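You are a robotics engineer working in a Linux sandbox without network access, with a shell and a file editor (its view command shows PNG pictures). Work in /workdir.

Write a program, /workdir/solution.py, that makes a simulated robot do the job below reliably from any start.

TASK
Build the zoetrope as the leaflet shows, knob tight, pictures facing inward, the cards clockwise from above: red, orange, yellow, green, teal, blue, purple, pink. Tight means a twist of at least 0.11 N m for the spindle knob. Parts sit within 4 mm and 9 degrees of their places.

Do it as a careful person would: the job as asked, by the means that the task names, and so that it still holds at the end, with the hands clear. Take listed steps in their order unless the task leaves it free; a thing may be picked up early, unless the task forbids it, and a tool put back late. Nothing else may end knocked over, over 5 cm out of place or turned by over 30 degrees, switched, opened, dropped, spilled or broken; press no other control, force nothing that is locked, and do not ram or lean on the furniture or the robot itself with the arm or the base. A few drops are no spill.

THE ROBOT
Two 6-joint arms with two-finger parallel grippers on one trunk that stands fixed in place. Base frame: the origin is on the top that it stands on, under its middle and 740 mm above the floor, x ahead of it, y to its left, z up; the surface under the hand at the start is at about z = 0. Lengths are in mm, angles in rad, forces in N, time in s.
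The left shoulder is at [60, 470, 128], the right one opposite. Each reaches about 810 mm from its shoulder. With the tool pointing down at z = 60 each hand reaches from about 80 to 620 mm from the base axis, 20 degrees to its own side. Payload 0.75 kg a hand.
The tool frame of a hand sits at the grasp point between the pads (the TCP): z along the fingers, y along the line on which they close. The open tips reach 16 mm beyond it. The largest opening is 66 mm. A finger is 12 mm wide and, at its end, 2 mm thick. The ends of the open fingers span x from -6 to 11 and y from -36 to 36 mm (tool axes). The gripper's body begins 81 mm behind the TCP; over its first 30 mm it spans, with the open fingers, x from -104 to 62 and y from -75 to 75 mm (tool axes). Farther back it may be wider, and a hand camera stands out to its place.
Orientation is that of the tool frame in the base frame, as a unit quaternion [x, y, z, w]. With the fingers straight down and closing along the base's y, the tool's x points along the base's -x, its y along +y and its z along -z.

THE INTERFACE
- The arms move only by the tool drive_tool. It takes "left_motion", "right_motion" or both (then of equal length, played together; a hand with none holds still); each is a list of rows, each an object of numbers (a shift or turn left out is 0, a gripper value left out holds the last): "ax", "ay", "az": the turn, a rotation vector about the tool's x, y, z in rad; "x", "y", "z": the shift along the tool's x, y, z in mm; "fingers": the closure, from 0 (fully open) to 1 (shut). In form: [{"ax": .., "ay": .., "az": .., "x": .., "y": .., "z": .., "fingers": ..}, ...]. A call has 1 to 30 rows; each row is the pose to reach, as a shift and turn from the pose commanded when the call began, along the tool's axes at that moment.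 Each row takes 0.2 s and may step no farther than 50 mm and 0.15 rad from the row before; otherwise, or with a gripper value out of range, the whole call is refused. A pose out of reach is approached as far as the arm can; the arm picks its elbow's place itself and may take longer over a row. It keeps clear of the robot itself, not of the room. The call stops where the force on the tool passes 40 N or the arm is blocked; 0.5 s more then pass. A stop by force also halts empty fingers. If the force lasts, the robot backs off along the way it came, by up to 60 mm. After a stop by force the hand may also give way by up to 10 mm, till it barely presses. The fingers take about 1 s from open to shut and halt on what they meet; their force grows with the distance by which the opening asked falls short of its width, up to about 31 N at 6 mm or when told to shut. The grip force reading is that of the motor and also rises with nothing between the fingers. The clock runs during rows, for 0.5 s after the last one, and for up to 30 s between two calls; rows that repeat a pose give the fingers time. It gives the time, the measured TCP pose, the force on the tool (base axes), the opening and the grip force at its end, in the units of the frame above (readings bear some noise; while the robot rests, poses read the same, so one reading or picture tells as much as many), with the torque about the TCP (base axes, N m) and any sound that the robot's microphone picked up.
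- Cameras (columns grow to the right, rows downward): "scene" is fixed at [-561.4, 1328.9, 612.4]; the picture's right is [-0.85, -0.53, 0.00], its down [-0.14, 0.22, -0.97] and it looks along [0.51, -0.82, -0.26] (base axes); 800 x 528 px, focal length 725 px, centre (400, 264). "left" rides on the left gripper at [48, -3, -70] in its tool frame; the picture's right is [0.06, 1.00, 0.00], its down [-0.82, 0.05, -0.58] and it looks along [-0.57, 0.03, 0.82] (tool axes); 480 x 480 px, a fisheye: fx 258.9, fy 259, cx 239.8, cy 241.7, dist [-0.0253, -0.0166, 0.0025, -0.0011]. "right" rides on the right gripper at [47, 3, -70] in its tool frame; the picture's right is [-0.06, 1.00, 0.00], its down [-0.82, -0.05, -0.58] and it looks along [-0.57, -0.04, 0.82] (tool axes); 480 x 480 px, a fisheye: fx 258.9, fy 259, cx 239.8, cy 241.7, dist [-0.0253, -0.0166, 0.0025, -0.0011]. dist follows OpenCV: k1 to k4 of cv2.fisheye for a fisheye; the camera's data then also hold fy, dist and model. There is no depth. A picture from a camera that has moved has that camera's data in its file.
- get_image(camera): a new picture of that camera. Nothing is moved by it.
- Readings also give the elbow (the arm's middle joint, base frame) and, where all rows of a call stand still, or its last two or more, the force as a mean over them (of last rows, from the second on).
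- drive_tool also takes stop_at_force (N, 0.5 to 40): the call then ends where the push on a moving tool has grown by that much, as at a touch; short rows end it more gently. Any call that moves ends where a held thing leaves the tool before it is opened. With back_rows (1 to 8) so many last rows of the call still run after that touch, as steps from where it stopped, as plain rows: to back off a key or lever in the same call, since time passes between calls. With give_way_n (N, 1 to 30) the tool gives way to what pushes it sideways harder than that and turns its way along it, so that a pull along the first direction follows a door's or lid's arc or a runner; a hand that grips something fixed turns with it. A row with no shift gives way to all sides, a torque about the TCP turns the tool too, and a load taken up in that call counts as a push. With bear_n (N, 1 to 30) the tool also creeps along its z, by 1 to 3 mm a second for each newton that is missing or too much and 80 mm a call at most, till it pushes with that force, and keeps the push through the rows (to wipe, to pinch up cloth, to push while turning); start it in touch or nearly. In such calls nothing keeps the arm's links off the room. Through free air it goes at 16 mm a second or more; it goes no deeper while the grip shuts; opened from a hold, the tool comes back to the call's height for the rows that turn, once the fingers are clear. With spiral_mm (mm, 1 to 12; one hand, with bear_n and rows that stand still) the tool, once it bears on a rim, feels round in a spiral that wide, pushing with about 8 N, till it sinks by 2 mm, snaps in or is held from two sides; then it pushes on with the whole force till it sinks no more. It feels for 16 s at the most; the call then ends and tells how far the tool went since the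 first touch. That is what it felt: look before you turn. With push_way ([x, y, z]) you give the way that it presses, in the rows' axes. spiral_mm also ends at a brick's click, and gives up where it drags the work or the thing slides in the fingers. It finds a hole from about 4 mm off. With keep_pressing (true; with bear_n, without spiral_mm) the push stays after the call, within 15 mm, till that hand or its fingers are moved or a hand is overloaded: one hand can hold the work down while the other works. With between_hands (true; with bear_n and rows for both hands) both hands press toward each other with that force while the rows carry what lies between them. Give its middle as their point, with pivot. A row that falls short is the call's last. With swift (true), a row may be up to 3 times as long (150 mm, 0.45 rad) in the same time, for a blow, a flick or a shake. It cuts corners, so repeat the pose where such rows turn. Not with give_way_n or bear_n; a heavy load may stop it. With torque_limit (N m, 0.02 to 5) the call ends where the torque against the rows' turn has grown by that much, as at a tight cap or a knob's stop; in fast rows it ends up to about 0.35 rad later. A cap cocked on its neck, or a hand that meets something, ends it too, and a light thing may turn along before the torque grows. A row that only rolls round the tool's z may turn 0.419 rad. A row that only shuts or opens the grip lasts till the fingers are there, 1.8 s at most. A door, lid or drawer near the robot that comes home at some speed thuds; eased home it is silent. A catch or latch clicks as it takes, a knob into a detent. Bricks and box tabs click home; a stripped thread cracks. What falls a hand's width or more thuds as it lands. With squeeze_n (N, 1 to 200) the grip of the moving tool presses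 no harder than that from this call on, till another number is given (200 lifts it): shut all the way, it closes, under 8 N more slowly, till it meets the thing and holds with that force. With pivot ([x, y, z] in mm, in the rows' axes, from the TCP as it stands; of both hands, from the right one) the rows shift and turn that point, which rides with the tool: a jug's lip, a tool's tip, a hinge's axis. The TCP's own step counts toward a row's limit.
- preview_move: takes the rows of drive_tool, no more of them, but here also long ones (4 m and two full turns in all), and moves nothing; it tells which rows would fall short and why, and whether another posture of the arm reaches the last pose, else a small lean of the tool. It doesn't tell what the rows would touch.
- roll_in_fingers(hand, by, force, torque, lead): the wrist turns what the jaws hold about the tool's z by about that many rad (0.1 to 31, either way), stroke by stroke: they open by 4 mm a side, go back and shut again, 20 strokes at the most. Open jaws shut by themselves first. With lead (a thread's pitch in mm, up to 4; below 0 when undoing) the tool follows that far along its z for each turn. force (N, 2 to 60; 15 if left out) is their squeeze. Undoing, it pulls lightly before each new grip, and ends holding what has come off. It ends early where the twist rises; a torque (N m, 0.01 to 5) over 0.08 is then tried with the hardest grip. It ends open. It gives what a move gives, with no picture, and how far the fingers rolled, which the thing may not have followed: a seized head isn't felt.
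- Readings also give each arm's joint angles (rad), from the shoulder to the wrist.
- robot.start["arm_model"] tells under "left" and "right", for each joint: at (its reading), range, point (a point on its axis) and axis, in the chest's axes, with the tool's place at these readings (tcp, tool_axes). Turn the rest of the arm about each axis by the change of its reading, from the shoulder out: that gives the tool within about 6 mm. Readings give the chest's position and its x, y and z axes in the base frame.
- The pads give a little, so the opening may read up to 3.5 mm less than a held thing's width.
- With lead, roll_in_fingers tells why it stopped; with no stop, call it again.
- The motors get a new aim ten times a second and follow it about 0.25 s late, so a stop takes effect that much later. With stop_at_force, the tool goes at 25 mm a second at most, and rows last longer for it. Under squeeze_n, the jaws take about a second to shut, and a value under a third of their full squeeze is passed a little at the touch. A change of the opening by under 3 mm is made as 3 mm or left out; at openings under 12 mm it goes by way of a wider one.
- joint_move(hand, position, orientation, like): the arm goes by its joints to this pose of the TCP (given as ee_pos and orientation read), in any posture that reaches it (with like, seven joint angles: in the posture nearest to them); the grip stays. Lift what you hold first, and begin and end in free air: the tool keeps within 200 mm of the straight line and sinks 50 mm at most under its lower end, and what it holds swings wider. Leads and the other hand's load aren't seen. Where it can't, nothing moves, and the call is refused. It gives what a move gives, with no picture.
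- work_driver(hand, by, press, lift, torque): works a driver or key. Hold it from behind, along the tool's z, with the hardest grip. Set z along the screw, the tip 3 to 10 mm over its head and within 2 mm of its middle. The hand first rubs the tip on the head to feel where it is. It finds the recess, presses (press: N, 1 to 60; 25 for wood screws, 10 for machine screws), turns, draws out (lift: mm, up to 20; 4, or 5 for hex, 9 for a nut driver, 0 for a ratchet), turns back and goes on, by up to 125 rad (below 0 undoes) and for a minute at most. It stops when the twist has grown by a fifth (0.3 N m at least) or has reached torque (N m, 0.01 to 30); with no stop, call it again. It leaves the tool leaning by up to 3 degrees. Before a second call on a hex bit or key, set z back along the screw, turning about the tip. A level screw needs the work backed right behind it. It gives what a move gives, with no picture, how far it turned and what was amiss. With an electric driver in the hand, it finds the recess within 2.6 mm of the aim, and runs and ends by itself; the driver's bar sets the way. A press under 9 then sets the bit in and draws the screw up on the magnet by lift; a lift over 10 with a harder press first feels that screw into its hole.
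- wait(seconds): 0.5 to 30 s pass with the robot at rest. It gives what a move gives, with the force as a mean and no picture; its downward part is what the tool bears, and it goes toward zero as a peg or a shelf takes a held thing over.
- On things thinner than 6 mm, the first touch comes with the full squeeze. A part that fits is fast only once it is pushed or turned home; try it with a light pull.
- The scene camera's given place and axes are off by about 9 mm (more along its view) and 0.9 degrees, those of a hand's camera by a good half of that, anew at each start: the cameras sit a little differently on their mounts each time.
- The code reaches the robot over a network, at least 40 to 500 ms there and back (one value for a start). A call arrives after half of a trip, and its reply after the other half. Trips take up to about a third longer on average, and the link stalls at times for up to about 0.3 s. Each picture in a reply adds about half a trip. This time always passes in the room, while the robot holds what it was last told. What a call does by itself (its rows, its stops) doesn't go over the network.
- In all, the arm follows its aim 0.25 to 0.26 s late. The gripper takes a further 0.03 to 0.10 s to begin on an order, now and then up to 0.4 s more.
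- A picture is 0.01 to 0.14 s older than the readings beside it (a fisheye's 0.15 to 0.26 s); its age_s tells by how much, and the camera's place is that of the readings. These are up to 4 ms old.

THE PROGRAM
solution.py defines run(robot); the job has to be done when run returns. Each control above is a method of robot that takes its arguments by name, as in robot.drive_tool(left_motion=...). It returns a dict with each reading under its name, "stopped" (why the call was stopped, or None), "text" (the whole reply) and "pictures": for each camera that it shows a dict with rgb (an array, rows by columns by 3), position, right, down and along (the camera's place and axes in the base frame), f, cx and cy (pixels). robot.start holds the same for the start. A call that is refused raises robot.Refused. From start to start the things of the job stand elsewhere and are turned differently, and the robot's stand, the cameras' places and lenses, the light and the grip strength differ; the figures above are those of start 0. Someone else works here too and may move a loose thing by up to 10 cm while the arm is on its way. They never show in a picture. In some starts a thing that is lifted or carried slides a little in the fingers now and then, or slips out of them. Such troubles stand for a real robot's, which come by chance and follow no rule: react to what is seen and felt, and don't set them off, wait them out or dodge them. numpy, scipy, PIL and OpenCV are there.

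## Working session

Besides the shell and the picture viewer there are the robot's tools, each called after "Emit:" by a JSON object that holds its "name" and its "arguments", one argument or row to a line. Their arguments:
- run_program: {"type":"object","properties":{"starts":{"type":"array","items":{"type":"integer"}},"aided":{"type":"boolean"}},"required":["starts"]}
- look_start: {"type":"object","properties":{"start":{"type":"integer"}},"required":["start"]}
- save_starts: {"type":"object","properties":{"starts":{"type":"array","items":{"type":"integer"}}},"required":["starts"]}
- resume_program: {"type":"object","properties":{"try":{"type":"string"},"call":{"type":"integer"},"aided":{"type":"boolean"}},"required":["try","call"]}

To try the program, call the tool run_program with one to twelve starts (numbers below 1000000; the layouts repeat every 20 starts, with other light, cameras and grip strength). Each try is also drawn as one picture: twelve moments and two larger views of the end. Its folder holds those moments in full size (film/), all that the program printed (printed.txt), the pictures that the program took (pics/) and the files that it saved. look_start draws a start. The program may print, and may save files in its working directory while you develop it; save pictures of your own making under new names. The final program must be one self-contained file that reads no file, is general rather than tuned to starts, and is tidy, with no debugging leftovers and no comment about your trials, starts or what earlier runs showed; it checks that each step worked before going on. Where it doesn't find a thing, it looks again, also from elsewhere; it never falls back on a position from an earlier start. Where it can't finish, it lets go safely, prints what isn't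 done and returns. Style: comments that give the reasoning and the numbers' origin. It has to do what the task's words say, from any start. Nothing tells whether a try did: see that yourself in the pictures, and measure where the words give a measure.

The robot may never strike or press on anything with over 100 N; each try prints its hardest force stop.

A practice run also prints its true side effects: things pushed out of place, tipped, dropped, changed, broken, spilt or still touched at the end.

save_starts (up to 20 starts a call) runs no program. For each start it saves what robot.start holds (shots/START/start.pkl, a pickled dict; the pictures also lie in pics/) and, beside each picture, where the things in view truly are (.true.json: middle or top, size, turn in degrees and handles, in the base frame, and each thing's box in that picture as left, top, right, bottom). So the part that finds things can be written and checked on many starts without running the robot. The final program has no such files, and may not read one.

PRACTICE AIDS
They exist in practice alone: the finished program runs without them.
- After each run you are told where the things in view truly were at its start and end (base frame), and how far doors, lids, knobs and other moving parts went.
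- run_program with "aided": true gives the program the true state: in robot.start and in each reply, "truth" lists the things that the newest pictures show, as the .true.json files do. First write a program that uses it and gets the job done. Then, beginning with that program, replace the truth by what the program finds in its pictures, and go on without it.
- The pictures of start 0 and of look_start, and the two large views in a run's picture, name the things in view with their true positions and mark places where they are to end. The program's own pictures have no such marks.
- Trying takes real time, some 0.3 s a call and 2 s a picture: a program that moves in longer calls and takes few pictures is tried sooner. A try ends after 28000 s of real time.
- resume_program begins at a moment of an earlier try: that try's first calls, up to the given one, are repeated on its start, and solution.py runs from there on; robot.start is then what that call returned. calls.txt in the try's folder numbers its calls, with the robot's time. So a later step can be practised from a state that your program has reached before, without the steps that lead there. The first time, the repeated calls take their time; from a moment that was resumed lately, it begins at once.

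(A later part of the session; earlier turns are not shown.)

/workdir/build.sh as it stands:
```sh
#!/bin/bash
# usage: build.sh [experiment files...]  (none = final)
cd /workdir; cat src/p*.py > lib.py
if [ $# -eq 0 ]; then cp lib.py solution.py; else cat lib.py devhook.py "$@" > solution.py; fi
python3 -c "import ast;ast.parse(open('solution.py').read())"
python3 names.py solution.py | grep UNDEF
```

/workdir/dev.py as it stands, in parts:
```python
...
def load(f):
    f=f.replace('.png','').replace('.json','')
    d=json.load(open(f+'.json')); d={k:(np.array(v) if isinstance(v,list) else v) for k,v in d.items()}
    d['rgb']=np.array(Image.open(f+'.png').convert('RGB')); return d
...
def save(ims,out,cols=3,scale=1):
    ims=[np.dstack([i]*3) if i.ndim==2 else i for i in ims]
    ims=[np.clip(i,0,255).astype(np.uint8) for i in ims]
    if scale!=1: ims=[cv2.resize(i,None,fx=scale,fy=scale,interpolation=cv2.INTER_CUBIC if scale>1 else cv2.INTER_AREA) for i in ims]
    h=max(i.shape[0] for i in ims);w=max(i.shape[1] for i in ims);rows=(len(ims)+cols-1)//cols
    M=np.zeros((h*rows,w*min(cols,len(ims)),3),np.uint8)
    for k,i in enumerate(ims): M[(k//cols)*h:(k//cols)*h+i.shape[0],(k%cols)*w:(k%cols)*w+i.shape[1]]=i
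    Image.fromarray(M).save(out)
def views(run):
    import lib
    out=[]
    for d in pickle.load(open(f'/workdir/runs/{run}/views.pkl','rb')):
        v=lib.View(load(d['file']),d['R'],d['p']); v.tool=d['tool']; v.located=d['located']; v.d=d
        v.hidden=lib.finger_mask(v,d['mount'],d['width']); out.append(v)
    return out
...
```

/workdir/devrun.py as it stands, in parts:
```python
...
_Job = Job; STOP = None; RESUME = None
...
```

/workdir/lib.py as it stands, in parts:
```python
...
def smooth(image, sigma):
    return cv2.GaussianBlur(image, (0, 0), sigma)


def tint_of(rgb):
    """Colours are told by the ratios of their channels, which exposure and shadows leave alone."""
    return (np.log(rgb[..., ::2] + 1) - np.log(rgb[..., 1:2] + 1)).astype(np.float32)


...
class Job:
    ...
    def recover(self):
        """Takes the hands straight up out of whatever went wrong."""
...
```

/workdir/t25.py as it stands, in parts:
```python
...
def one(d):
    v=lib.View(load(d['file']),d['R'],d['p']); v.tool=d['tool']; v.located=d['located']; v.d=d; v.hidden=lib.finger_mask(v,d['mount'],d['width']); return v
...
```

Emit:
{"name": "run_program", "arguments": {
  "starts": [700,701,702,703,704,705,706,707,708,709,710,711]
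}}

```text
start 700: the program ran to its end; ended at 1057 s after 765 calls; force stops 0; side effects: none; picture: runs/047_start700/film.png
truly, at the start (base frame, mm): bearing collar middle [252.0, -110.0, 15.0], turned 69.0 degrees; slotted turntable middle [285.0, 259.0, 22.0], turned 104.0 degrees; red picture card middle [433.0, 161.0, 49.0], turned -90.0 degrees; orange picture card middle [348.0, -199.0, 49.0], turned -90.0 degrees; yellow picture card middle [433.0, -184.0, 49.0], turned -90.0 degrees; green picture card middle [433.0, 91.0, 49.0], turned -90.0 degrees; teal picture card middle [348.0, -284.0, 49.0], turned -90.0 degrees; blue picture card middle [433.0, -324.0, 49.0], turned -90.0 degrees; purple picture card middle [433.0, 231.0, 49.0], turned -90.0 degrees; pink picture card middle [433.0, -254.0, 49.0], turned -90.0 degrees; spindle knob middle [470.0, -397.0, 10.0], turned 97.0 degrees; spindle stand middle [358.0, -49.0, 45.0], turned -90.0 degrees; zoetrope kit board middle [348.0, -49.0, 13.0], turned -90.0 degrees; zoetrope leaflet middle [627.0, -104.0, 133.0], turned -84.0 degrees
truly, at the end (base frame, mm): slotted turntable middle [358.0, -49.0, 56.0], turned -45.0 degrees; red picture card middle [358.0, -111.0, 81.0], turned 180.0 degrees; orange picture card middle [314.0, -93.0, 81.0], turned 135.0 degrees; yellow picture card middle [296.0, -49.0, 81.0], turned 90.0 degrees; green picture card middle [314.0, -5.0, 81.0], turned 45.0 degrees; teal picture card middle [358.0, 13.0, 81.0], turned 0.0 degrees; blue picture card middle [402.0, -6.0, 81.0], turned -45.0 degrees; purple picture card middle [420.0, -49.0, 81.0], turned -91.0 degrees; pink picture card middle [402.0, -93.0, 81.0], turned -136.0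 degrees; spindle knob middle [358.0, -50.0, 79.0], turned 156.0 degrees; zoetrope kit board middle [348.0, -49.0, 13.0], turned -90.0 degrees
The zoetrope is built.

start 701: the program ran to its end; ended at 1196 s after 844 calls; force stops 0; side effects: none; picture: runs/047_start701/film.png
truly, at the start (base frame, mm): bearing collar middle [135.0, -113.0, 8.0], turned 36.0 degrees; slotted turntable middle [264.0, 150.0, 22.0], turned -115.0 degrees; red picture card middle [433.0, 161.0, 49.0], turned -90.0 degrees; orange picture card middle [348.0, -199.0, 49.0], turned -90.0 degrees; yellow picture card middle [433.0, -184.0, 49.0], turned -90.0 degrees; green picture card middle [433.0, 91.0, 49.0], turned -90.0 degrees; teal picture card middle [348.0, -284.0, 49.0], turned -90.0 degrees; blue picture card middle [433.0, -324.0, 49.0], turned -90.0 degrees; purple picture card middle [433.0, 231.0, 49.0], turned -90.0 degrees; pink picture card middle [433.0, -254.0, 49.0], turned -90.0 degrees; spindle knob middle [275.0, -103.0, 14.0], turned 178.0 degrees; spindle stand middle [358.0, -49.0, 45.0], turned -90.0 degrees; zoetrope kit board middle [348.0, -49.0, 13.0], turned -90.0 degrees; zoetrope leaflet middle [653.0, -136.0, 133.0], turned -94.0 degrees
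truly, at the end (base frame, mm): slotted turntable middle [357.0, -49.0, 56.0], turned 90.0 degrees; red picture card middle [357.0, -111.0, 81.0], turned 180.0 degrees; orange picture card middle [313.0, -93.0, 81.0], turned 135.0 degrees; yellow picture card middle [295.0, -49.0, 81.0], turned 90.0 degrees; green picture card middle [314.0, -5.0, 81.0], turned 45.0 degrees; teal picture card middle [358.0, 13.0, 81.0], turned 0.0 degrees; blue picture card middle [402.0, -6.0, 81.0], turned -45.0 degrees; purple picture card middle [419.0, -50.0, 81.0], turned -91.0 degrees; pink picture card middle [401.0, -93.0, 81.0], turned -135.0 degrees; spindle knob middle [358.0, -50.0, 79.0], turned -151.0 degrees; spindle stand middle [358.0, -50.0, 45.0], turned -90.0 degrees; zoetrope kit board middle [348.0, -49.0, 13.0], turned -90.0 degrees
The zoetrope is built.

start 702: the program ran to its end; ended at 1490 s after 848 calls; force stops 0; side effects: none; picture: runs/047_start702/film.png
truly, at the start (base frame, mm): bearing collar middle [209.0, -67.0, 15.0], turned -21.0 degrees; slotted turntable middle [250.0, 272.0, 22.0], turned 2.0 degrees; red picture card middle [383.0, 161.0, 49.0], turned -90.0 degrees; orange picture card middle [298.0, -199.0, 49.0], turned -90.0 degrees; yellow picture card middle [383.0, -184.0, 49.0], turned -90.0 degrees; green picture card middle [383.0, 91.0, 49.0], turned -90.0 degrees; teal picture card middle [298.0, -284.0, 49.0], turned -90.0 degrees; blue picture card middle [383.0, -324.0, 49.0], turned -90.0 degrees; purple picture card middle [383.0, 231.0, 49.0], turned -90.0 degrees; pink picture card middle [383.0, -254.0, 49.0], turned -90.0 degrees; spindle knob middle [173.0, -219.0, 14.0], turned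 -122.0 degrees; spindle stand middle [308.0, -49.0, 45.0], turned -90.0 degrees; zoetrope kit board middle [298.0, -49.0, 13.0], turned -90.0 degrees; zoetrope leaflet middle [603.0, 17.0, 133.0], turned -85.0 degrees
truly, at the end (base frame, mm): slotted turntable middle [308.0, -49.0, 56.0], turned -132.0 degrees; red picture card middle [311.0, -111.0, 81.0], turned -176.0 degrees; orange picture card middle [267.0, -95.0, 81.0], turned 139.0 degrees; yellow picture card middle [246.0, -53.0, 81.0], turned 93.0 degrees; green picture card middle [262.0, -8.0, 81.0], turned 48.0 degrees; teal picture card middle [304.0, 13.0, 81.0], turned 4.0 degrees; blue picture card middle [349.0, -3.0, 81.0], turned -41.0 degrees; purple picture card middle [370.0, -45.0, 81.0], turned -87.0 degrees; pink picture card middle [354.0, -90.0, 81.0], turned -132.0 degrees; spindle knob middle [308.0, -49.0, 79.0], turned -117.0 degrees; spindle stand middle [308.0, -49.0, 45.0], turned -90.0 degrees; zoetrope kit board middle [298.0, -49.0, 13.0], turned -90.0 degrees
The zoetrope is built.

start 703: the program ran to its end; ended at 1241 s after 790 calls; force stops 0; side effects: none; picture: runs/047_start703/film.png
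truly, at the start (base frame, mm): bearing collar middle [149.0, -152.0, 8.0], turned 46.0 degrees; slotted turntable middle [296.0, 233.0, 22.0], turned 17.0 degrees; red picture card middle [433.0, 161.0, 49.0], turned -90.0 degrees; orange picture card middle [348.0, -199.0, 49.0], turned -90.0 degrees; yellow picture card middle [433.0, -184.0, 49.0], turned -90.0 degrees; green picture card middle [433.0, 91.0, 49.0], turned -90.0 degrees; teal picture card middle [348.0, -284.0, 49.0], turned -90.0 degrees; blue picture card middle [433.0, -324.0, 49.0], turned -90.0 degrees; purple picture card middle [433.0, 231.0, 49.0], turned -90.0 degrees; pink picture card middle [433.0, -254.0, 49.0], turned -90.0 degrees; spindle knob middle [381.0, -384.0, 14.0], turned -20.0 degrees; spindle stand middle [358.0, -49.0, 45.0], turned -90.0 degrees; zoetrope kit board middle [348.0, -49.0, 13.0], turned -90.0 degrees; zoetrope leaflet middle [619.0, 75.0, 133.0], turned -96.0 degrees
truly, at the end (base frame, mm): slotted turntable middle [356.0, -49.0, 56.0], turned -134.0 degrees; red picture card middle [357.0, -111.0, 81.0], turned -179.0 degrees; orange picture card middle [313.0, -93.0, 81.0], turned 136.0 degrees; yellow picture card middle [294.0, -50.0, 81.0], turned 90.0 degrees; green picture card middle [312.0, -6.0, 81.0], turned 46.0 degrees; teal picture card middle [356.0, 13.0, 81.0], turned 1.0 degrees; blue picture card middle [400.0, -4.0, 81.0], turned -44.0 degrees; purple picture card middle [418.0, -48.0, 81.0], turned -89.0 degrees; pink picture card middle [401.0, -92.0, 81.0], turned -135.0 degrees; spindle knob middle [357.0, -49.0, 79.0], turned 44.0 degrees; spindle stand middle [357.0, -49.0, 45.0], turned -90.0 degrees; zoetrope kit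 board middle [347.0, -49.0, 13.0], turned -90.0 degrees; zoetrope leaflet middle [619.0, 75.0, 133.0], turned -96.0 degrees
The zoetrope is built.

start 704: the program ran to its end; ended at 1500 s after 765 calls; force stops 0; side effects: none; picture: runs/047_start704/film.png
truly, at the start (base frame, mm): bearing collar middle [211.0, -168.0, 13.0], turned -104.0 degrees; slotted turntable middle [306.0, 122.0, 22.0], turned 34.0 degrees; red picture card middle [433.0, 161.0, 49.0], turned -90.0 degrees; orange picture card middle [348.0, -199.0, 49.0], turned -90.0 degrees; yellow picture card middle [433.0, -184.0, 49.0], turned -90.0 degrees; green picture card middle [433.0, 91.0, 49.0], turned -90.0 degrees; teal picture card middle [348.0, -284.0, 49.0], turned -90.0 degrees; blue picture card middle [433.0, -324.0, 49.0], turned -90.0 degrees; purple picture card middle [433.0, 231.0, 49.0], turned -90.0 degrees; pink picture card middle [433.0, -254.0, 49.0], turned -90.0 degrees; spindle knob middle [475.0, -325.0, 14.0], turned -132.0 degrees; spindle stand middle [358.0, -49.0, 45.0], turned -90.0 degrees; zoetrope kit board middle [348.0, -49.0, 13.0], turned -90.0 degrees; zoetrope leaflet middle [648.0, -51.0, 133.0], turned -81.0 degrees
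truly, at the end (base frame, mm): slotted turntable middle [358.0, -49.0, 56.0], turned -91.0 degrees; red picture card middle [357.0, -111.0, 81.0], turned 180.0 degrees; orange picture card middle [313.0, -93.0, 81.0], turned 135.0 degrees; yellow picture card middle [296.0, -49.0, 81.0], turned 89.0 degrees; green picture card middle [314.0, -5.0, 81.0], turned 45.0 degrees; teal picture card middle [358.0, 13.0, 81.0], turned 0.0 degrees; blue picture card middle [402.0, -6.0, 81.0], turned -45.0 degrees; purple picture card middle [419.0, -50.0, 81.0], turned -91.0 degrees; pink picture card middle [401.0, -94.0, 81.0], turned -136.0 degrees; spindle knob middle [358.0, -49.0, 79.0], turned 113.0 degrees; spindle stand middle [358.0, -49.0, 45.0], turned -90.0 degrees; zoetrope kit board middle [348.0, -49.0, 13.0], turned -90.0 degrees
The zoetrope is built.

start 705: the program ran to its end; ended at 1145 s after 787 calls; force stops 0; side effects: none; picture: runs/047_start705/film.png
truly, at the start (base frame, mm): bearing collar middle [162.0, -183.0, 8.0], turned -127.0 degrees; slotted turntable middle [261.0, 179.0, 22.0], turned 140.0 degrees; red picture card middle [433.0, 161.0, 49.0], turned -90.0 degrees; orange picture card middle [348.0, -199.0, 49.0], turned -90.0 degrees; yellow picture card middle [433.0, -184.0, 49.0], turned -90.0 degrees; green picture card middle [433.0, 91.0, 49.0], turned -90.0 degrees; teal picture card middle [348.0, -284.0, 49.0], turned -90.0 degrees; blue picture card middle [433.0, -324.0, 49.0], turned -90.0 degrees; purple picture card middle [433.0, 231.0, 49.0], turned -90.0 degrees; pink picture card middle [433.0, -254.0, 49.0], turned -90.0 degrees; spindle knob middle [273.0, -118.0, 14.0],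 turned 104.0 degrees; spindle stand middle [358.0, -49.0, 45.0], turned -90.0 degrees; zoetrope kit board middle [348.0, -49.0, 13.0], turned -90.0 degrees; zoetrope leaflet middle [608.0, 8.0, 133.0], turned -88.0 degrees
truly, at the end (base frame, mm): slotted turntable middle [357.0, -49.0, 56.0], turned 0.0 degrees; red picture card middle [357.0, -111.0, 81.0], turned 180.0 degrees; orange picture card middle [313.0, -92.0, 81.0], turned 135.0 degrees; yellow picture card middle [295.0, -49.0, 81.0], turned 89.0 degrees; green picture card middle [314.0, -5.0, 81.0], turned 45.0 degrees; teal picture card middle [358.0, 13.0, 81.0], turned 0.0 degrees; blue picture card middle [401.0, -5.0, 81.0], turned -46.0 degrees; purple picture card middle [419.0, -50.0, 81.0], turned -90.0 degrees; pink picture card middle [401.0, -93.0, 81.0], turned -135.0 degrees; spindle knob middle [358.0, -49.0, 79.0], turned 110.0 degrees; zoetrope kit board middle [348.0, -49.0, 13.0], turned -90.0 degrees
The zoetrope is built.

start 706: the program ran to its end; ended at 1299 s after 813 calls; force stops 0; side effects: none; picture: runs/047_start706/film.png
truly, at the start (base frame, mm): bearing collar middle [222.0, -131.0, 15.0], turned 47.0 degrees; slotted turntable middle [252.0, 188.0, 22.0], turned 120.0 degrees; red picture card middle [433.0, 161.0, 49.0], turned -90.0 degrees; orange picture card middle [348.0, -199.0, 49.0], turned -90.0 degrees; yellow picture card middle [433.0, -184.0, 49.0], turned -90.0 degrees; green picture card middle [433.0, 91.0, 49.0], turned -90.0 degrees; teal picture card middle [348.0, -284.0, 49.0], turned -90.0 degrees; blue picture card middle [433.0, -324.0, 49.0], turned -90.0 degrees; purple picture card middle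 [433.0, 231.0, 49.0], turned -90.0 degrees; pink picture card middle [433.0, -254.0, 49.0], turned -90.0 degrees; spindle knob middle [212.0, 7.0, 11.0], turned 74.0 degrees; spindle stand middle [358.0, -49.0, 45.0], turned -90.0 degrees; zoetrope kit board middle [348.0, -49.0, 13.0], turned -90.0 degrees; zoetrope leaflet middle [633.0, 58.0, 133.0], turned -89.0 degrees
truly, at the end (base frame, mm): slotted turntable middle [358.0, -48.0, 56.0], turned -1.0 degrees; red picture card middle [356.0, -110.0, 81.0], turned 179.0 degrees; orange picture card middle [313.0, -91.0, 81.0], turned 134.0 degrees; yellow picture card middle [296.0, -47.0, 81.0], turned 89.0 degrees; green picture card middle [315.0, -4.0, 81.0], turned 44.0 degrees; teal picture card middle [359.0, 14.0, 81.0], turned 0.0 degrees; blue picture card middle [402.0, -5.0, 81.0], turned -47.0 degrees; purple picture card middle [420.0, -49.0, 81.0], turned -91.0 degrees; pink picture card middle [401.0, -93.0, 81.0], turned -136.0 degrees; spindle knob middle [358.0, -48.0, 79.0], turned -105.0 degrees; spindle stand middle [358.0, -48.0, 45.0], turned -90.0 degrees; zoetrope kit board middle [348.0, -49.0, 13.0], turned -90.0 degrees
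The zoetrope is built.

start 707: the program ran to its end; ended at 1225 s after 772 calls; force stops 0; side effects: none; picture: runs/047_start707/film.png
truly, at the start (base frame, mm): bearing collar middle [144.0, -52.0, 8.0], turned -139.0 degrees; slotted turntable middle [245.0, 132.0, 22.0], turned 103.0 degrees; red picture card middle [433.0, 161.0, 49.0], turned -90.0 degrees; orange picture card middle [348.0, -199.0, 49.0], turned -90.0 degrees; yellow picture card middle [433.0, -184.0, 49.0], turned -90.0 degrees; green picture card middle [433.0, 91.0, 49.0], turned -90.0 degrees; teal picture card middle [348.0, -284.0, 49.0], turned -90.0 degrees; blue picture card middle [433.0, -324.0, 49.0], turned -90.0 degrees; purple picture card middle [433.0, 231.0, 49.0], turned -90.0 degrees; pink picture card middle [433.0, -254.0, 49.0], turned -90.0 degrees; spindle knob middle [271.0, -193.0, 14.0], turned 1.0 degrees; spindle stand middle [358.0, -49.0, 45.0], turned -90.0 degrees; zoetrope kit board middle [348.0, -49.0, 13.0], turned -90.0 degrees; zoetrope leaflet middle [636.0, -33.0, 133.0], turned -93.0 degrees
truly, at the end (base frame, mm): slotted turntable middle [358.0, -48.0, 56.0], turned -44.0 degrees; red picture card middle [359.0, -110.0, 81.0], turned -179.0 degrees; orange picture card middle [315.0, -93.0, 81.0], turned 137.0 degrees; yellow picture card middle [296.0, -50.0, 81.0], turned 92.0 degrees; green picture card middle [313.0, -5.0, 81.0], turned 46.0 degrees; teal picture card middle [356.0, 14.0, 81.0], turned 2.0 degrees; blue picture card middle [401.0, -3.0, 81.0], turned -44.0 degrees; purple picture card middle [420.0, -47.0, 81.0], turned -90.0 degrees; pink picture card middle [403.0, -91.0, 81.0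], turned -134.0 degrees; spindle knob middle [358.0, -48.0, 79.0], turned 17.0 degrees; spindle stand middle [358.0, -48.0, 45.0], turned -90.0 degrees; zoetrope kit board middle [348.0, -49.0, 13.0], turned -90.0 degrees
The zoetrope is built.

start 708: the program ran to its end; ended at 1146 s after 730 calls; force stops 0; side effects: none; picture: runs/047_start708/film.png
truly, at the start (base frame, mm): bearing collar middle [157.0, -163.0, 8.0], turned 150.0 degrees; slotted turntable middle [269.0, 170.0, 22.0], turned -80.0 degrees; red picture card middle [433.0, 161.0, 49.0], turned -90.0 degrees; orange picture card middle [348.0, -199.0, 49.0], turned -90.0 degrees; yellow picture card middle [433.0, -184.0, 49.0], turned -90.0 degrees; green picture card middle [433.0, 91.0, 49.0], turned -90.0 degrees; teal picture card middle [348.0, -284.0, 49.0], turned -90.0 degrees; blue picture card middle [433.0, -324.0, 49.0], turned -90.0 degrees; purple picture card middle [433.0, 231.0, 49.0], turned -90.0 degrees; pink picture card middle [433.0, -254.0, 49.0], turned -90.0 degrees; spindle knob middle [476.0, -203.0, 14.0], turned -29.0 degrees; spindle stand middle [358.0, -49.0, 45.0], turned -90.0 degrees; zoetrope kit board middle [348.0, -49.0, 13.0], turned -90.0 degrees; zoetrope leaflet middle [639.0, 69.0, 133.0], turned -92.0 degrees
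truly, at the end (base frame, mm): slotted turntable middle [357.0, -49.0, 56.0], turned 135.0 degrees; red picture card middle [358.0, -111.0, 81.0], turned -180.0 degrees; orange picture card middle [314.0, -93.0, 81.0], turned 135.0 degrees; yellow picture card middle [295.0, -50.0, 81.0], turned 90.0 degrees; green picture card middle [313.0, -6.0, 81.0], turned 45.0 degrees; teal picture card middle [356.0, 13.0, 81.0], turned 0.0 degrees; blue picture card middle [401.0, -5.0, 81.0], turned -45.0 degrees; purple picture card middle [420.0, -48.0, 81.0], turned -90.0 degrees; pink picture card middle [401.0, -93.0, 81.0], turned -135.0 degrees; spindle knob middle [357.0, -49.0, 79.0], turned -144.0 degrees; spindle stand middle [357.0, -49.0, 45.0], turned -90.0 degrees; zoetrope kit board middle [348.0, -49.0, 13.0], turned -90.0 degrees
The zoetrope is built.

start 709: the program ran to its end; ended at 1035 s after 713 calls; force stops 0; side effects: none; picture: runs/047_start709/film.png
truly, at the start (base frame, mm): bearing collar middle [267.0, -125.0, 15.0], turned -107.0 degrees; slotted turntable middle [316.0, 120.0, 22.0], turned -46.0 degrees; red picture card middle [433.0, 161.0, 49.0], turned -90.0 degrees; orange picture card middle [348.0, -199.0, 49.0], turned -90.0 degrees; yellow picture card middle [433.0, -184.0, 49.0], turned -90.0 degrees; green picture card middle [433.0, 91.0, 49.0], turned -90.0 degrees; teal picture card middle [348.0, -284.0, 49.0], turned -90.0 degrees; blue picture card middle [433.0, -324.0, 49.0], turned -90.0 degrees; purple picture card middle [433.0, 231.0, 49.0], turned -90.0 degrees; pink picture card middle [433.0, -254.0, 49.0], turned -90.0 degrees; spindle knob middle [369.0, -336.0, 14.0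], turned -87.0 degrees; spindle stand middle [358.0, -49.0, 45.0], turned -90.0 degrees; zoetrope kit board middle [348.0, -49.0, 13.0], turned -90.0 degrees; zoetrope leaflet middle [642.0, -71.0, 133.0], turned -101.0 degrees
truly, at the end (base frame, mm): slotted turntable middle [358.0, -49.0, 56.0], turned 180.0 degrees; red picture card middle [357.0, -111.0, 81.0], turned 180.0 degrees; orange picture card middle [314.0, -93.0, 81.0], turned 135.0 degrees; yellow picture card middle [296.0, -49.0, 81.0], turned 90.0 degrees; green picture card middle [314.0, -5.0, 81.0], turned 45.0 degrees; teal picture card middle [358.0, 13.0, 81.0], turned 0.0 degrees; blue picture card middle [402.0, -5.0, 81.0], turned -45.0 degrees; purple picture card middle [420.0, -49.0, 81.0], turned -91.0 degrees; pink picture card middle [401.0, -93.0, 81.0], turned -135.0 degrees; spindle knob middle [358.0, -49.0, 79.0], turned 10.0 degrees; spindle stand middle [358.0, -49.0, 45.0], turned -90.0 degrees; zoetrope kit board middle [348.0, -49.0, 13.0], turned -90.0 degrees
The zoetrope is built.

start 710: the program ran to its end; ended at 437 s after 404 calls; force stops 0; side effects: none; picture: runs/047_start710/film.png
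truly, at the start (base frame, mm): bearing collar middle [247.0, -83.0, 15.0], turned -99.0 degrees; slotted turntable middle [311.0, 263.0, 22.0], turned 111.0 degrees; red picture card middle [433.0, 161.0, 49.0], turned -90.0 degrees; orange picture card middle [348.0, -199.0, 49.0], turned -90.0 degrees; yellow picture card middle [433.0, -184.0, 49.0], turned -90.0 degrees; green picture card middle [433.0, 91.0, 49.0], turned -90.0 degrees; teal picture card middle [348.0, -284.0, 49.0], turned -90.0 degrees; blue picture card middle [433.0, -324.0, 49.0], turned -90.0 degrees; purple picture card middle [433.0, 231.0, 49.0], turned -90.0 degrees; pink picture card middle [433.0, -254.0, 49.0], turned -90.0 degrees; spindle knob middle [437.0, -395.0, 11.0], turned -144.0 degrees; spindle stand middle [358.0, -49.0, 45.0], turned -90.0 degrees; zoetrope kit board middle [348.0, -49.0, 13.0], turned -90.0 degrees; zoetrope leaflet middle [632.0, 4.0, 133.0], turned -85.0 degrees
truly, at the end (base frame, mm): bearing collar middle [247.0, -83.0, 15.0], turned -99.0 degrees; slotted turntable middle [311.0, 263.0, 22.0], turned 111.0 degrees; red picture card middle [433.0, 161.0, 49.0], turned -90.0 degrees; orange picture card middle [348.0, -199.0, 49.0], turned -90.0 degrees; yellow picture card middle [433.0, -184.0, 49.0], turned -90.0 degrees; green picture card middle [433.0, 91.0, 49.0], turned -90.0 degrees; teal picture card middle [348.0, -284.0, 49.0], turned -90.0 degrees; blue picture card middle [433.0, -324.0, 49.0], turned -90.0 degrees; purple picture card middle [433.0, 231.0, 49.0], turned -90.0 degrees; pink picture card middle [433.0, -254.0, 49.0], turned -90.0 degrees; spindle knob middle [437.0, -395.0, 11.0], turned -144.0 degrees;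 spindle stand middle [358.0, -49.0, 45.0], turned -90.0 degrees; zoetrope kit board middle [348.0, -49.0, 13.0], turned -90.0 degrees
Stopped: the left hand does not see the stand where it should be. Not done: survey, collar, room for the turntable, turntable, knob, red card, orange card, yellow card, green card, teal card, blue card, purple card, pink card, straightening the cards

start 711: the program ran to its end; ended at 1194 s after 845 calls; force stops 0; side effects: none; picture: runs/047_start711/film.png
truly, at the start (base frame, mm): bearing collar middle [225.0, -174.0, 15.0], turned 48.0 degrees; slotted turntable middle [309.0, 198.0, 22.0], turned -5.0 degrees; red picture card middle [433.0, 161.0, 49.0], turned -90.0 degrees; orange picture card middle [348.0, -199.0, 49.0], turned -90.0 degrees; yellow picture card middle [433.0, -184.0, 49.0], turned -90.0 degrees; green picture card middle [433.0, 91.0, 49.0], turned -90.0 degrees; teal picture card middle [348.0, -284.0, 49.0], turned -90.0 degrees; blue picture card middle [433.0, -324.0, 49.0], turned -90.0 degrees; purple picture card middle [433.0, 231.0, 49.0], turned -90.0 degrees; pink picture card middle [433.0, -254.0, 49.0], turned -90.0 degrees; spindle knob middle [311.0, -176.0, 14.0], turned -86.0 degrees; spindle stand middle [358.0, -49.0, 45.0], turned -90.0 degrees; zoetrope kit board middle [348.0, -49.0, 13.0], turned -90.0 degrees; zoetrope leaflet middle [634.0, -21.0, 133.0], turned -92.0 degrees
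truly, at the end (base frame, mm): slotted turntable middle [357.0, -49.0, 56.0], turned -132.0 degrees; red picture card middle [361.0, -111.0, 81.0], turned -177.0 degrees; orange picture card middle [316.0, -95.0, 81.0], turned 138.0 degrees; yellow picture card middle [296.0, -52.0, 81.0], turned 93.0 degrees; green picture card middle [311.0, -8.0, 81.0], turned 48.0 degrees; teal picture card middle [354.0, 13.0, 81.0], turned 3.0 degrees; blue picture card middle [399.0, -3.0, 81.0], turned -42.0 degrees; purple picture card middle [419.0, -46.0, 81.0], turned -87.0 degrees; pink picture card middle [404.0, -90.0, 81.0], turned -132.0 degrees; spindle knob middle [358.0, -49.0, 79.0], turned -8.0 degrees; spindle stand middle [358.0, -49.0, 45.0], turned -90.0 degrees; zoetrope kit board middle [348.0, -49.0, 13.0], turned -90.0 degrees
The zoetrope is built.
```

```bash
cd /workdir; cat > x.py <<'E'
STOP = 'collar'
def _persist(self, step):
    for left in range(1, -1, -1):
        try: return step()
        except Trouble:
            self.recover()
            if not left: raise
_Job.persist = _persist
E
./build.sh devrun.py x.py
```

```text
(no output)
```

Emit:
{"name": "run_program", "arguments": {
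  "starts": [710],
  "aided": true
}}

```text
start 710: the program ran to its end; ended at 115 s after 104 calls; force stops 0; side effects: none; picture: runs/048_start710/film.png
truly, at the start (base frame, mm): bearing collar middle [247.0, -83.0, 15.0], turned -99.0 degrees; slotted turntable middle [311.0, 263.0, 22.0], turned 111.0 degrees; red picture card middle [433.0, 161.0, 49.0], turned -90.0 degrees; orange picture card middle [348.0, -199.0, 49.0], turned -90.0 degrees; yellow picture card middle [433.0, -184.0, 49.0], turned -90.0 degrees; green picture card middle [433.0, 91.0, 49.0], turned -90.0 degrees; teal picture card middle [348.0, -284.0, 49.0], turned -90.0 degrees; blue picture card middle [433.0, -324.0, 49.0], turned -90.0 degrees; purple picture card middle [433.0, 231.0, 49.0], turned -90.0 degrees; pink picture card middle [433.0, -254.0, 49.0], turned -90.0 degrees; spindle knob middle [437.0, -395.0, 11.0], turned -144.0 degrees; spindle stand middle [358.0, -49.0, 45.0], turned -90.0 degrees; zoetrope kit board middle [348.0, -49.0, 13.0], turned -90.0 degrees; zoetrope leaflet middle [632.0, 4.0, 133.0], turned -85.0 degrees
truly, at the end (base frame, mm): bearing collar middle [247.0, -83.0, 15.0], turned -99.0 degrees; slotted turntable middle [311.0, 263.0, 22.0], turned 111.0 degrees; red picture card middle [433.0, 161.0, 49.0], turned -90.0 degrees; orange picture card middle [348.0, -199.0, 49.0], turned -90.0 degrees; yellow picture card middle [433.0, -184.0, 49.0], turned -90.0 degrees; green picture card middle [433.0, 91.0, 49.0], turned -90.0 degrees; teal picture card middle [348.0, -284.0, 49.0], turned -90.0 degrees; blue picture card middle [433.0, -324.0, 49.0], turned -90.0 degrees; purple picture card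 middle [433.0, 231.0, 49.0], turned -90.0 degrees; pink picture card middle [433.0, -254.0, 49.0], turned -90.0 degrees; spindle knob middle [437.0, -395.0, 11.0], turned -144.0 degrees; spindle stand middle [358.0, -49.0, 45.0], turned -90.0 degrees; zoetrope kit board middle [348.0, -49.0, 13.0], turned -90.0 degrees
Stopped: the left hand does not see the stand where it should be. Not done: survey, collar, room for the turntable, turntable, knob, red card, orange card, yellow card, green card, teal card, blue card, purple card, pink card, straightening the cards
```

```bash
cd /workdir && cut -c1-170 runs/048_start710/log.txt | grep -v "move\|passes" | head -40
```

```text
CHECKPOINT survey call 0 t 0.0
KNOB T:[  89. -346.   11.] y-144 t44
survey  [call 0 t 0]
  search red card  [call 28 t 35]
    look right -> v9  [ -1.9  -0.4 189.6][ 0.  -0.3 56.8]  w65.3 
  search -> [ 84.8 209.3  89. ] 
  search green card  [call 32 t 38]
    look right -> v10  [ -0.3   1.  191.2][ 0.2 -0.1 56.9]  w65.3 
  search -> [ 84.5 139.   89. ] 
  search purple card  [call 36 t 40]
    look right -> v11  [  0.   -0.1 190.7][-0.  -0.2 56.6] PRED [-0.1 -0.1 -0.7] w65.3 
    look right -> v12  [-57.8  -1.  190.8][-0.1 -0.3 63. ]  w65.3 
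  search -> [ 84.7 279.7  89. ] 
  look right -> v13  [ 10.3   0.8 168.9][ 0.  -0.1 55.4]  w65.3 
  see_stand v13 -> 0.992 [9.98, -0.0] 
  look left -> v14 UNLOC [ 11.    1.8 169.1][  6.7 -12.1 -61.4]  w66.0 
  see_stand v14 -> 0.190 [9.98, -0.0] 
survey TROUBLE the left hand does not see the stand where it should be
recover  [call 53 t 57]
survey  [call 53 t 57]
  search red card  [call 78 t 89]
    look right -> v24  [ -0.8   0.2 192.7][ 0.1 -0.1 56.6]  w65.8 
  search -> [ 84.7 208.9  89. ] 
  search green card  [call 82 t 92]
    look right -> v25  [ -0.1  -0.4 193.7][ 0.  -0.  56.6]  w65.8 
  search -> [ 84.6 139.1  89. ] 
  search purple card  [call 86 t 94]
    look right -> v26  [ -0.1  -0.9 195.6][ 0.1 -0.1 56.6]  w65.8 
    look right -> v27  [-61.4  -1.  192.1][ 0.1 -0.1 62.7]  w65.8 
  search -> [ 84.5 278.6  89. ] 
  look right -> v28  [ 10.3  -1.9 168.3][-0.  -0.2 55.5]  w65.8 
  see_stand v28 -> 0.985 [9.98, 0.03] 
  look left -> v29 UNLOC [ 11.6  -0.8 168.8][  7.  -12.1 -60.3]  w65.8 
  see_stand v29 -> 0.300 [9.98, 0.03] 
survey TROUBLE the left hand does not see the stand where it should be
recover  [call 103 t 110]
END [] 104 114.6 30
```

```bash
cd /workdir && cat > t65.py <<'E'
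from t25 import *
D=pickle.load(open('runs/048_start710/views.pkl','rb'))
print([(d['id'],d['hand'][0],d['located']) for d in D[:15]])
ims=[]
for i in (1,2,3,14,13):
    v=one(D[i]); ims.append(v.rgb)
    bl=smooth(v.rgb,1.5); t=tint_of(bl); 
    m=v.rgb.copy(); m[v.board]=(0,255,0); m[v.table]=(0,0,255); ims.append(m); print(i,v.board.sum(),v.table.sum(),v.balance, np.median(t[150:200,150:330].reshape(-1,2),0).tolist())
save(ims,'v/a.png',4,0.75)
E
python3 t65.py
```

```text
[(0, 'r', np.True_), (1, 'l', False), (2, 'l', False), (3, 'l', False), (4, 'l', False), (5, 'r', np.True_), (6, 'r', np.True_), (7, 'r', np.True_), (8, 'r', np.True_), (9, 'r', np.True_), (10, 'r', np.True_), (11, 'r', np.True_), (12, 'r', np.True_), (13, 'r', np.True_), (14, 'l', False)]
1 73 0 1.0 [-0.060221195220947266, -0.2218468189239502]
2 0 0 1.0 [-0.07121038436889648, -0.21846580505371094]
3 51 0 1.0 [-0.0677192211151123, -0.2084946632385254]
14 90 0 1.0 [-0.06914758682250977, -0.21073484420776367]
13 53457 30714 [1. 1. 1.] [-0.24156951904296875, -0.13346052169799805]
```

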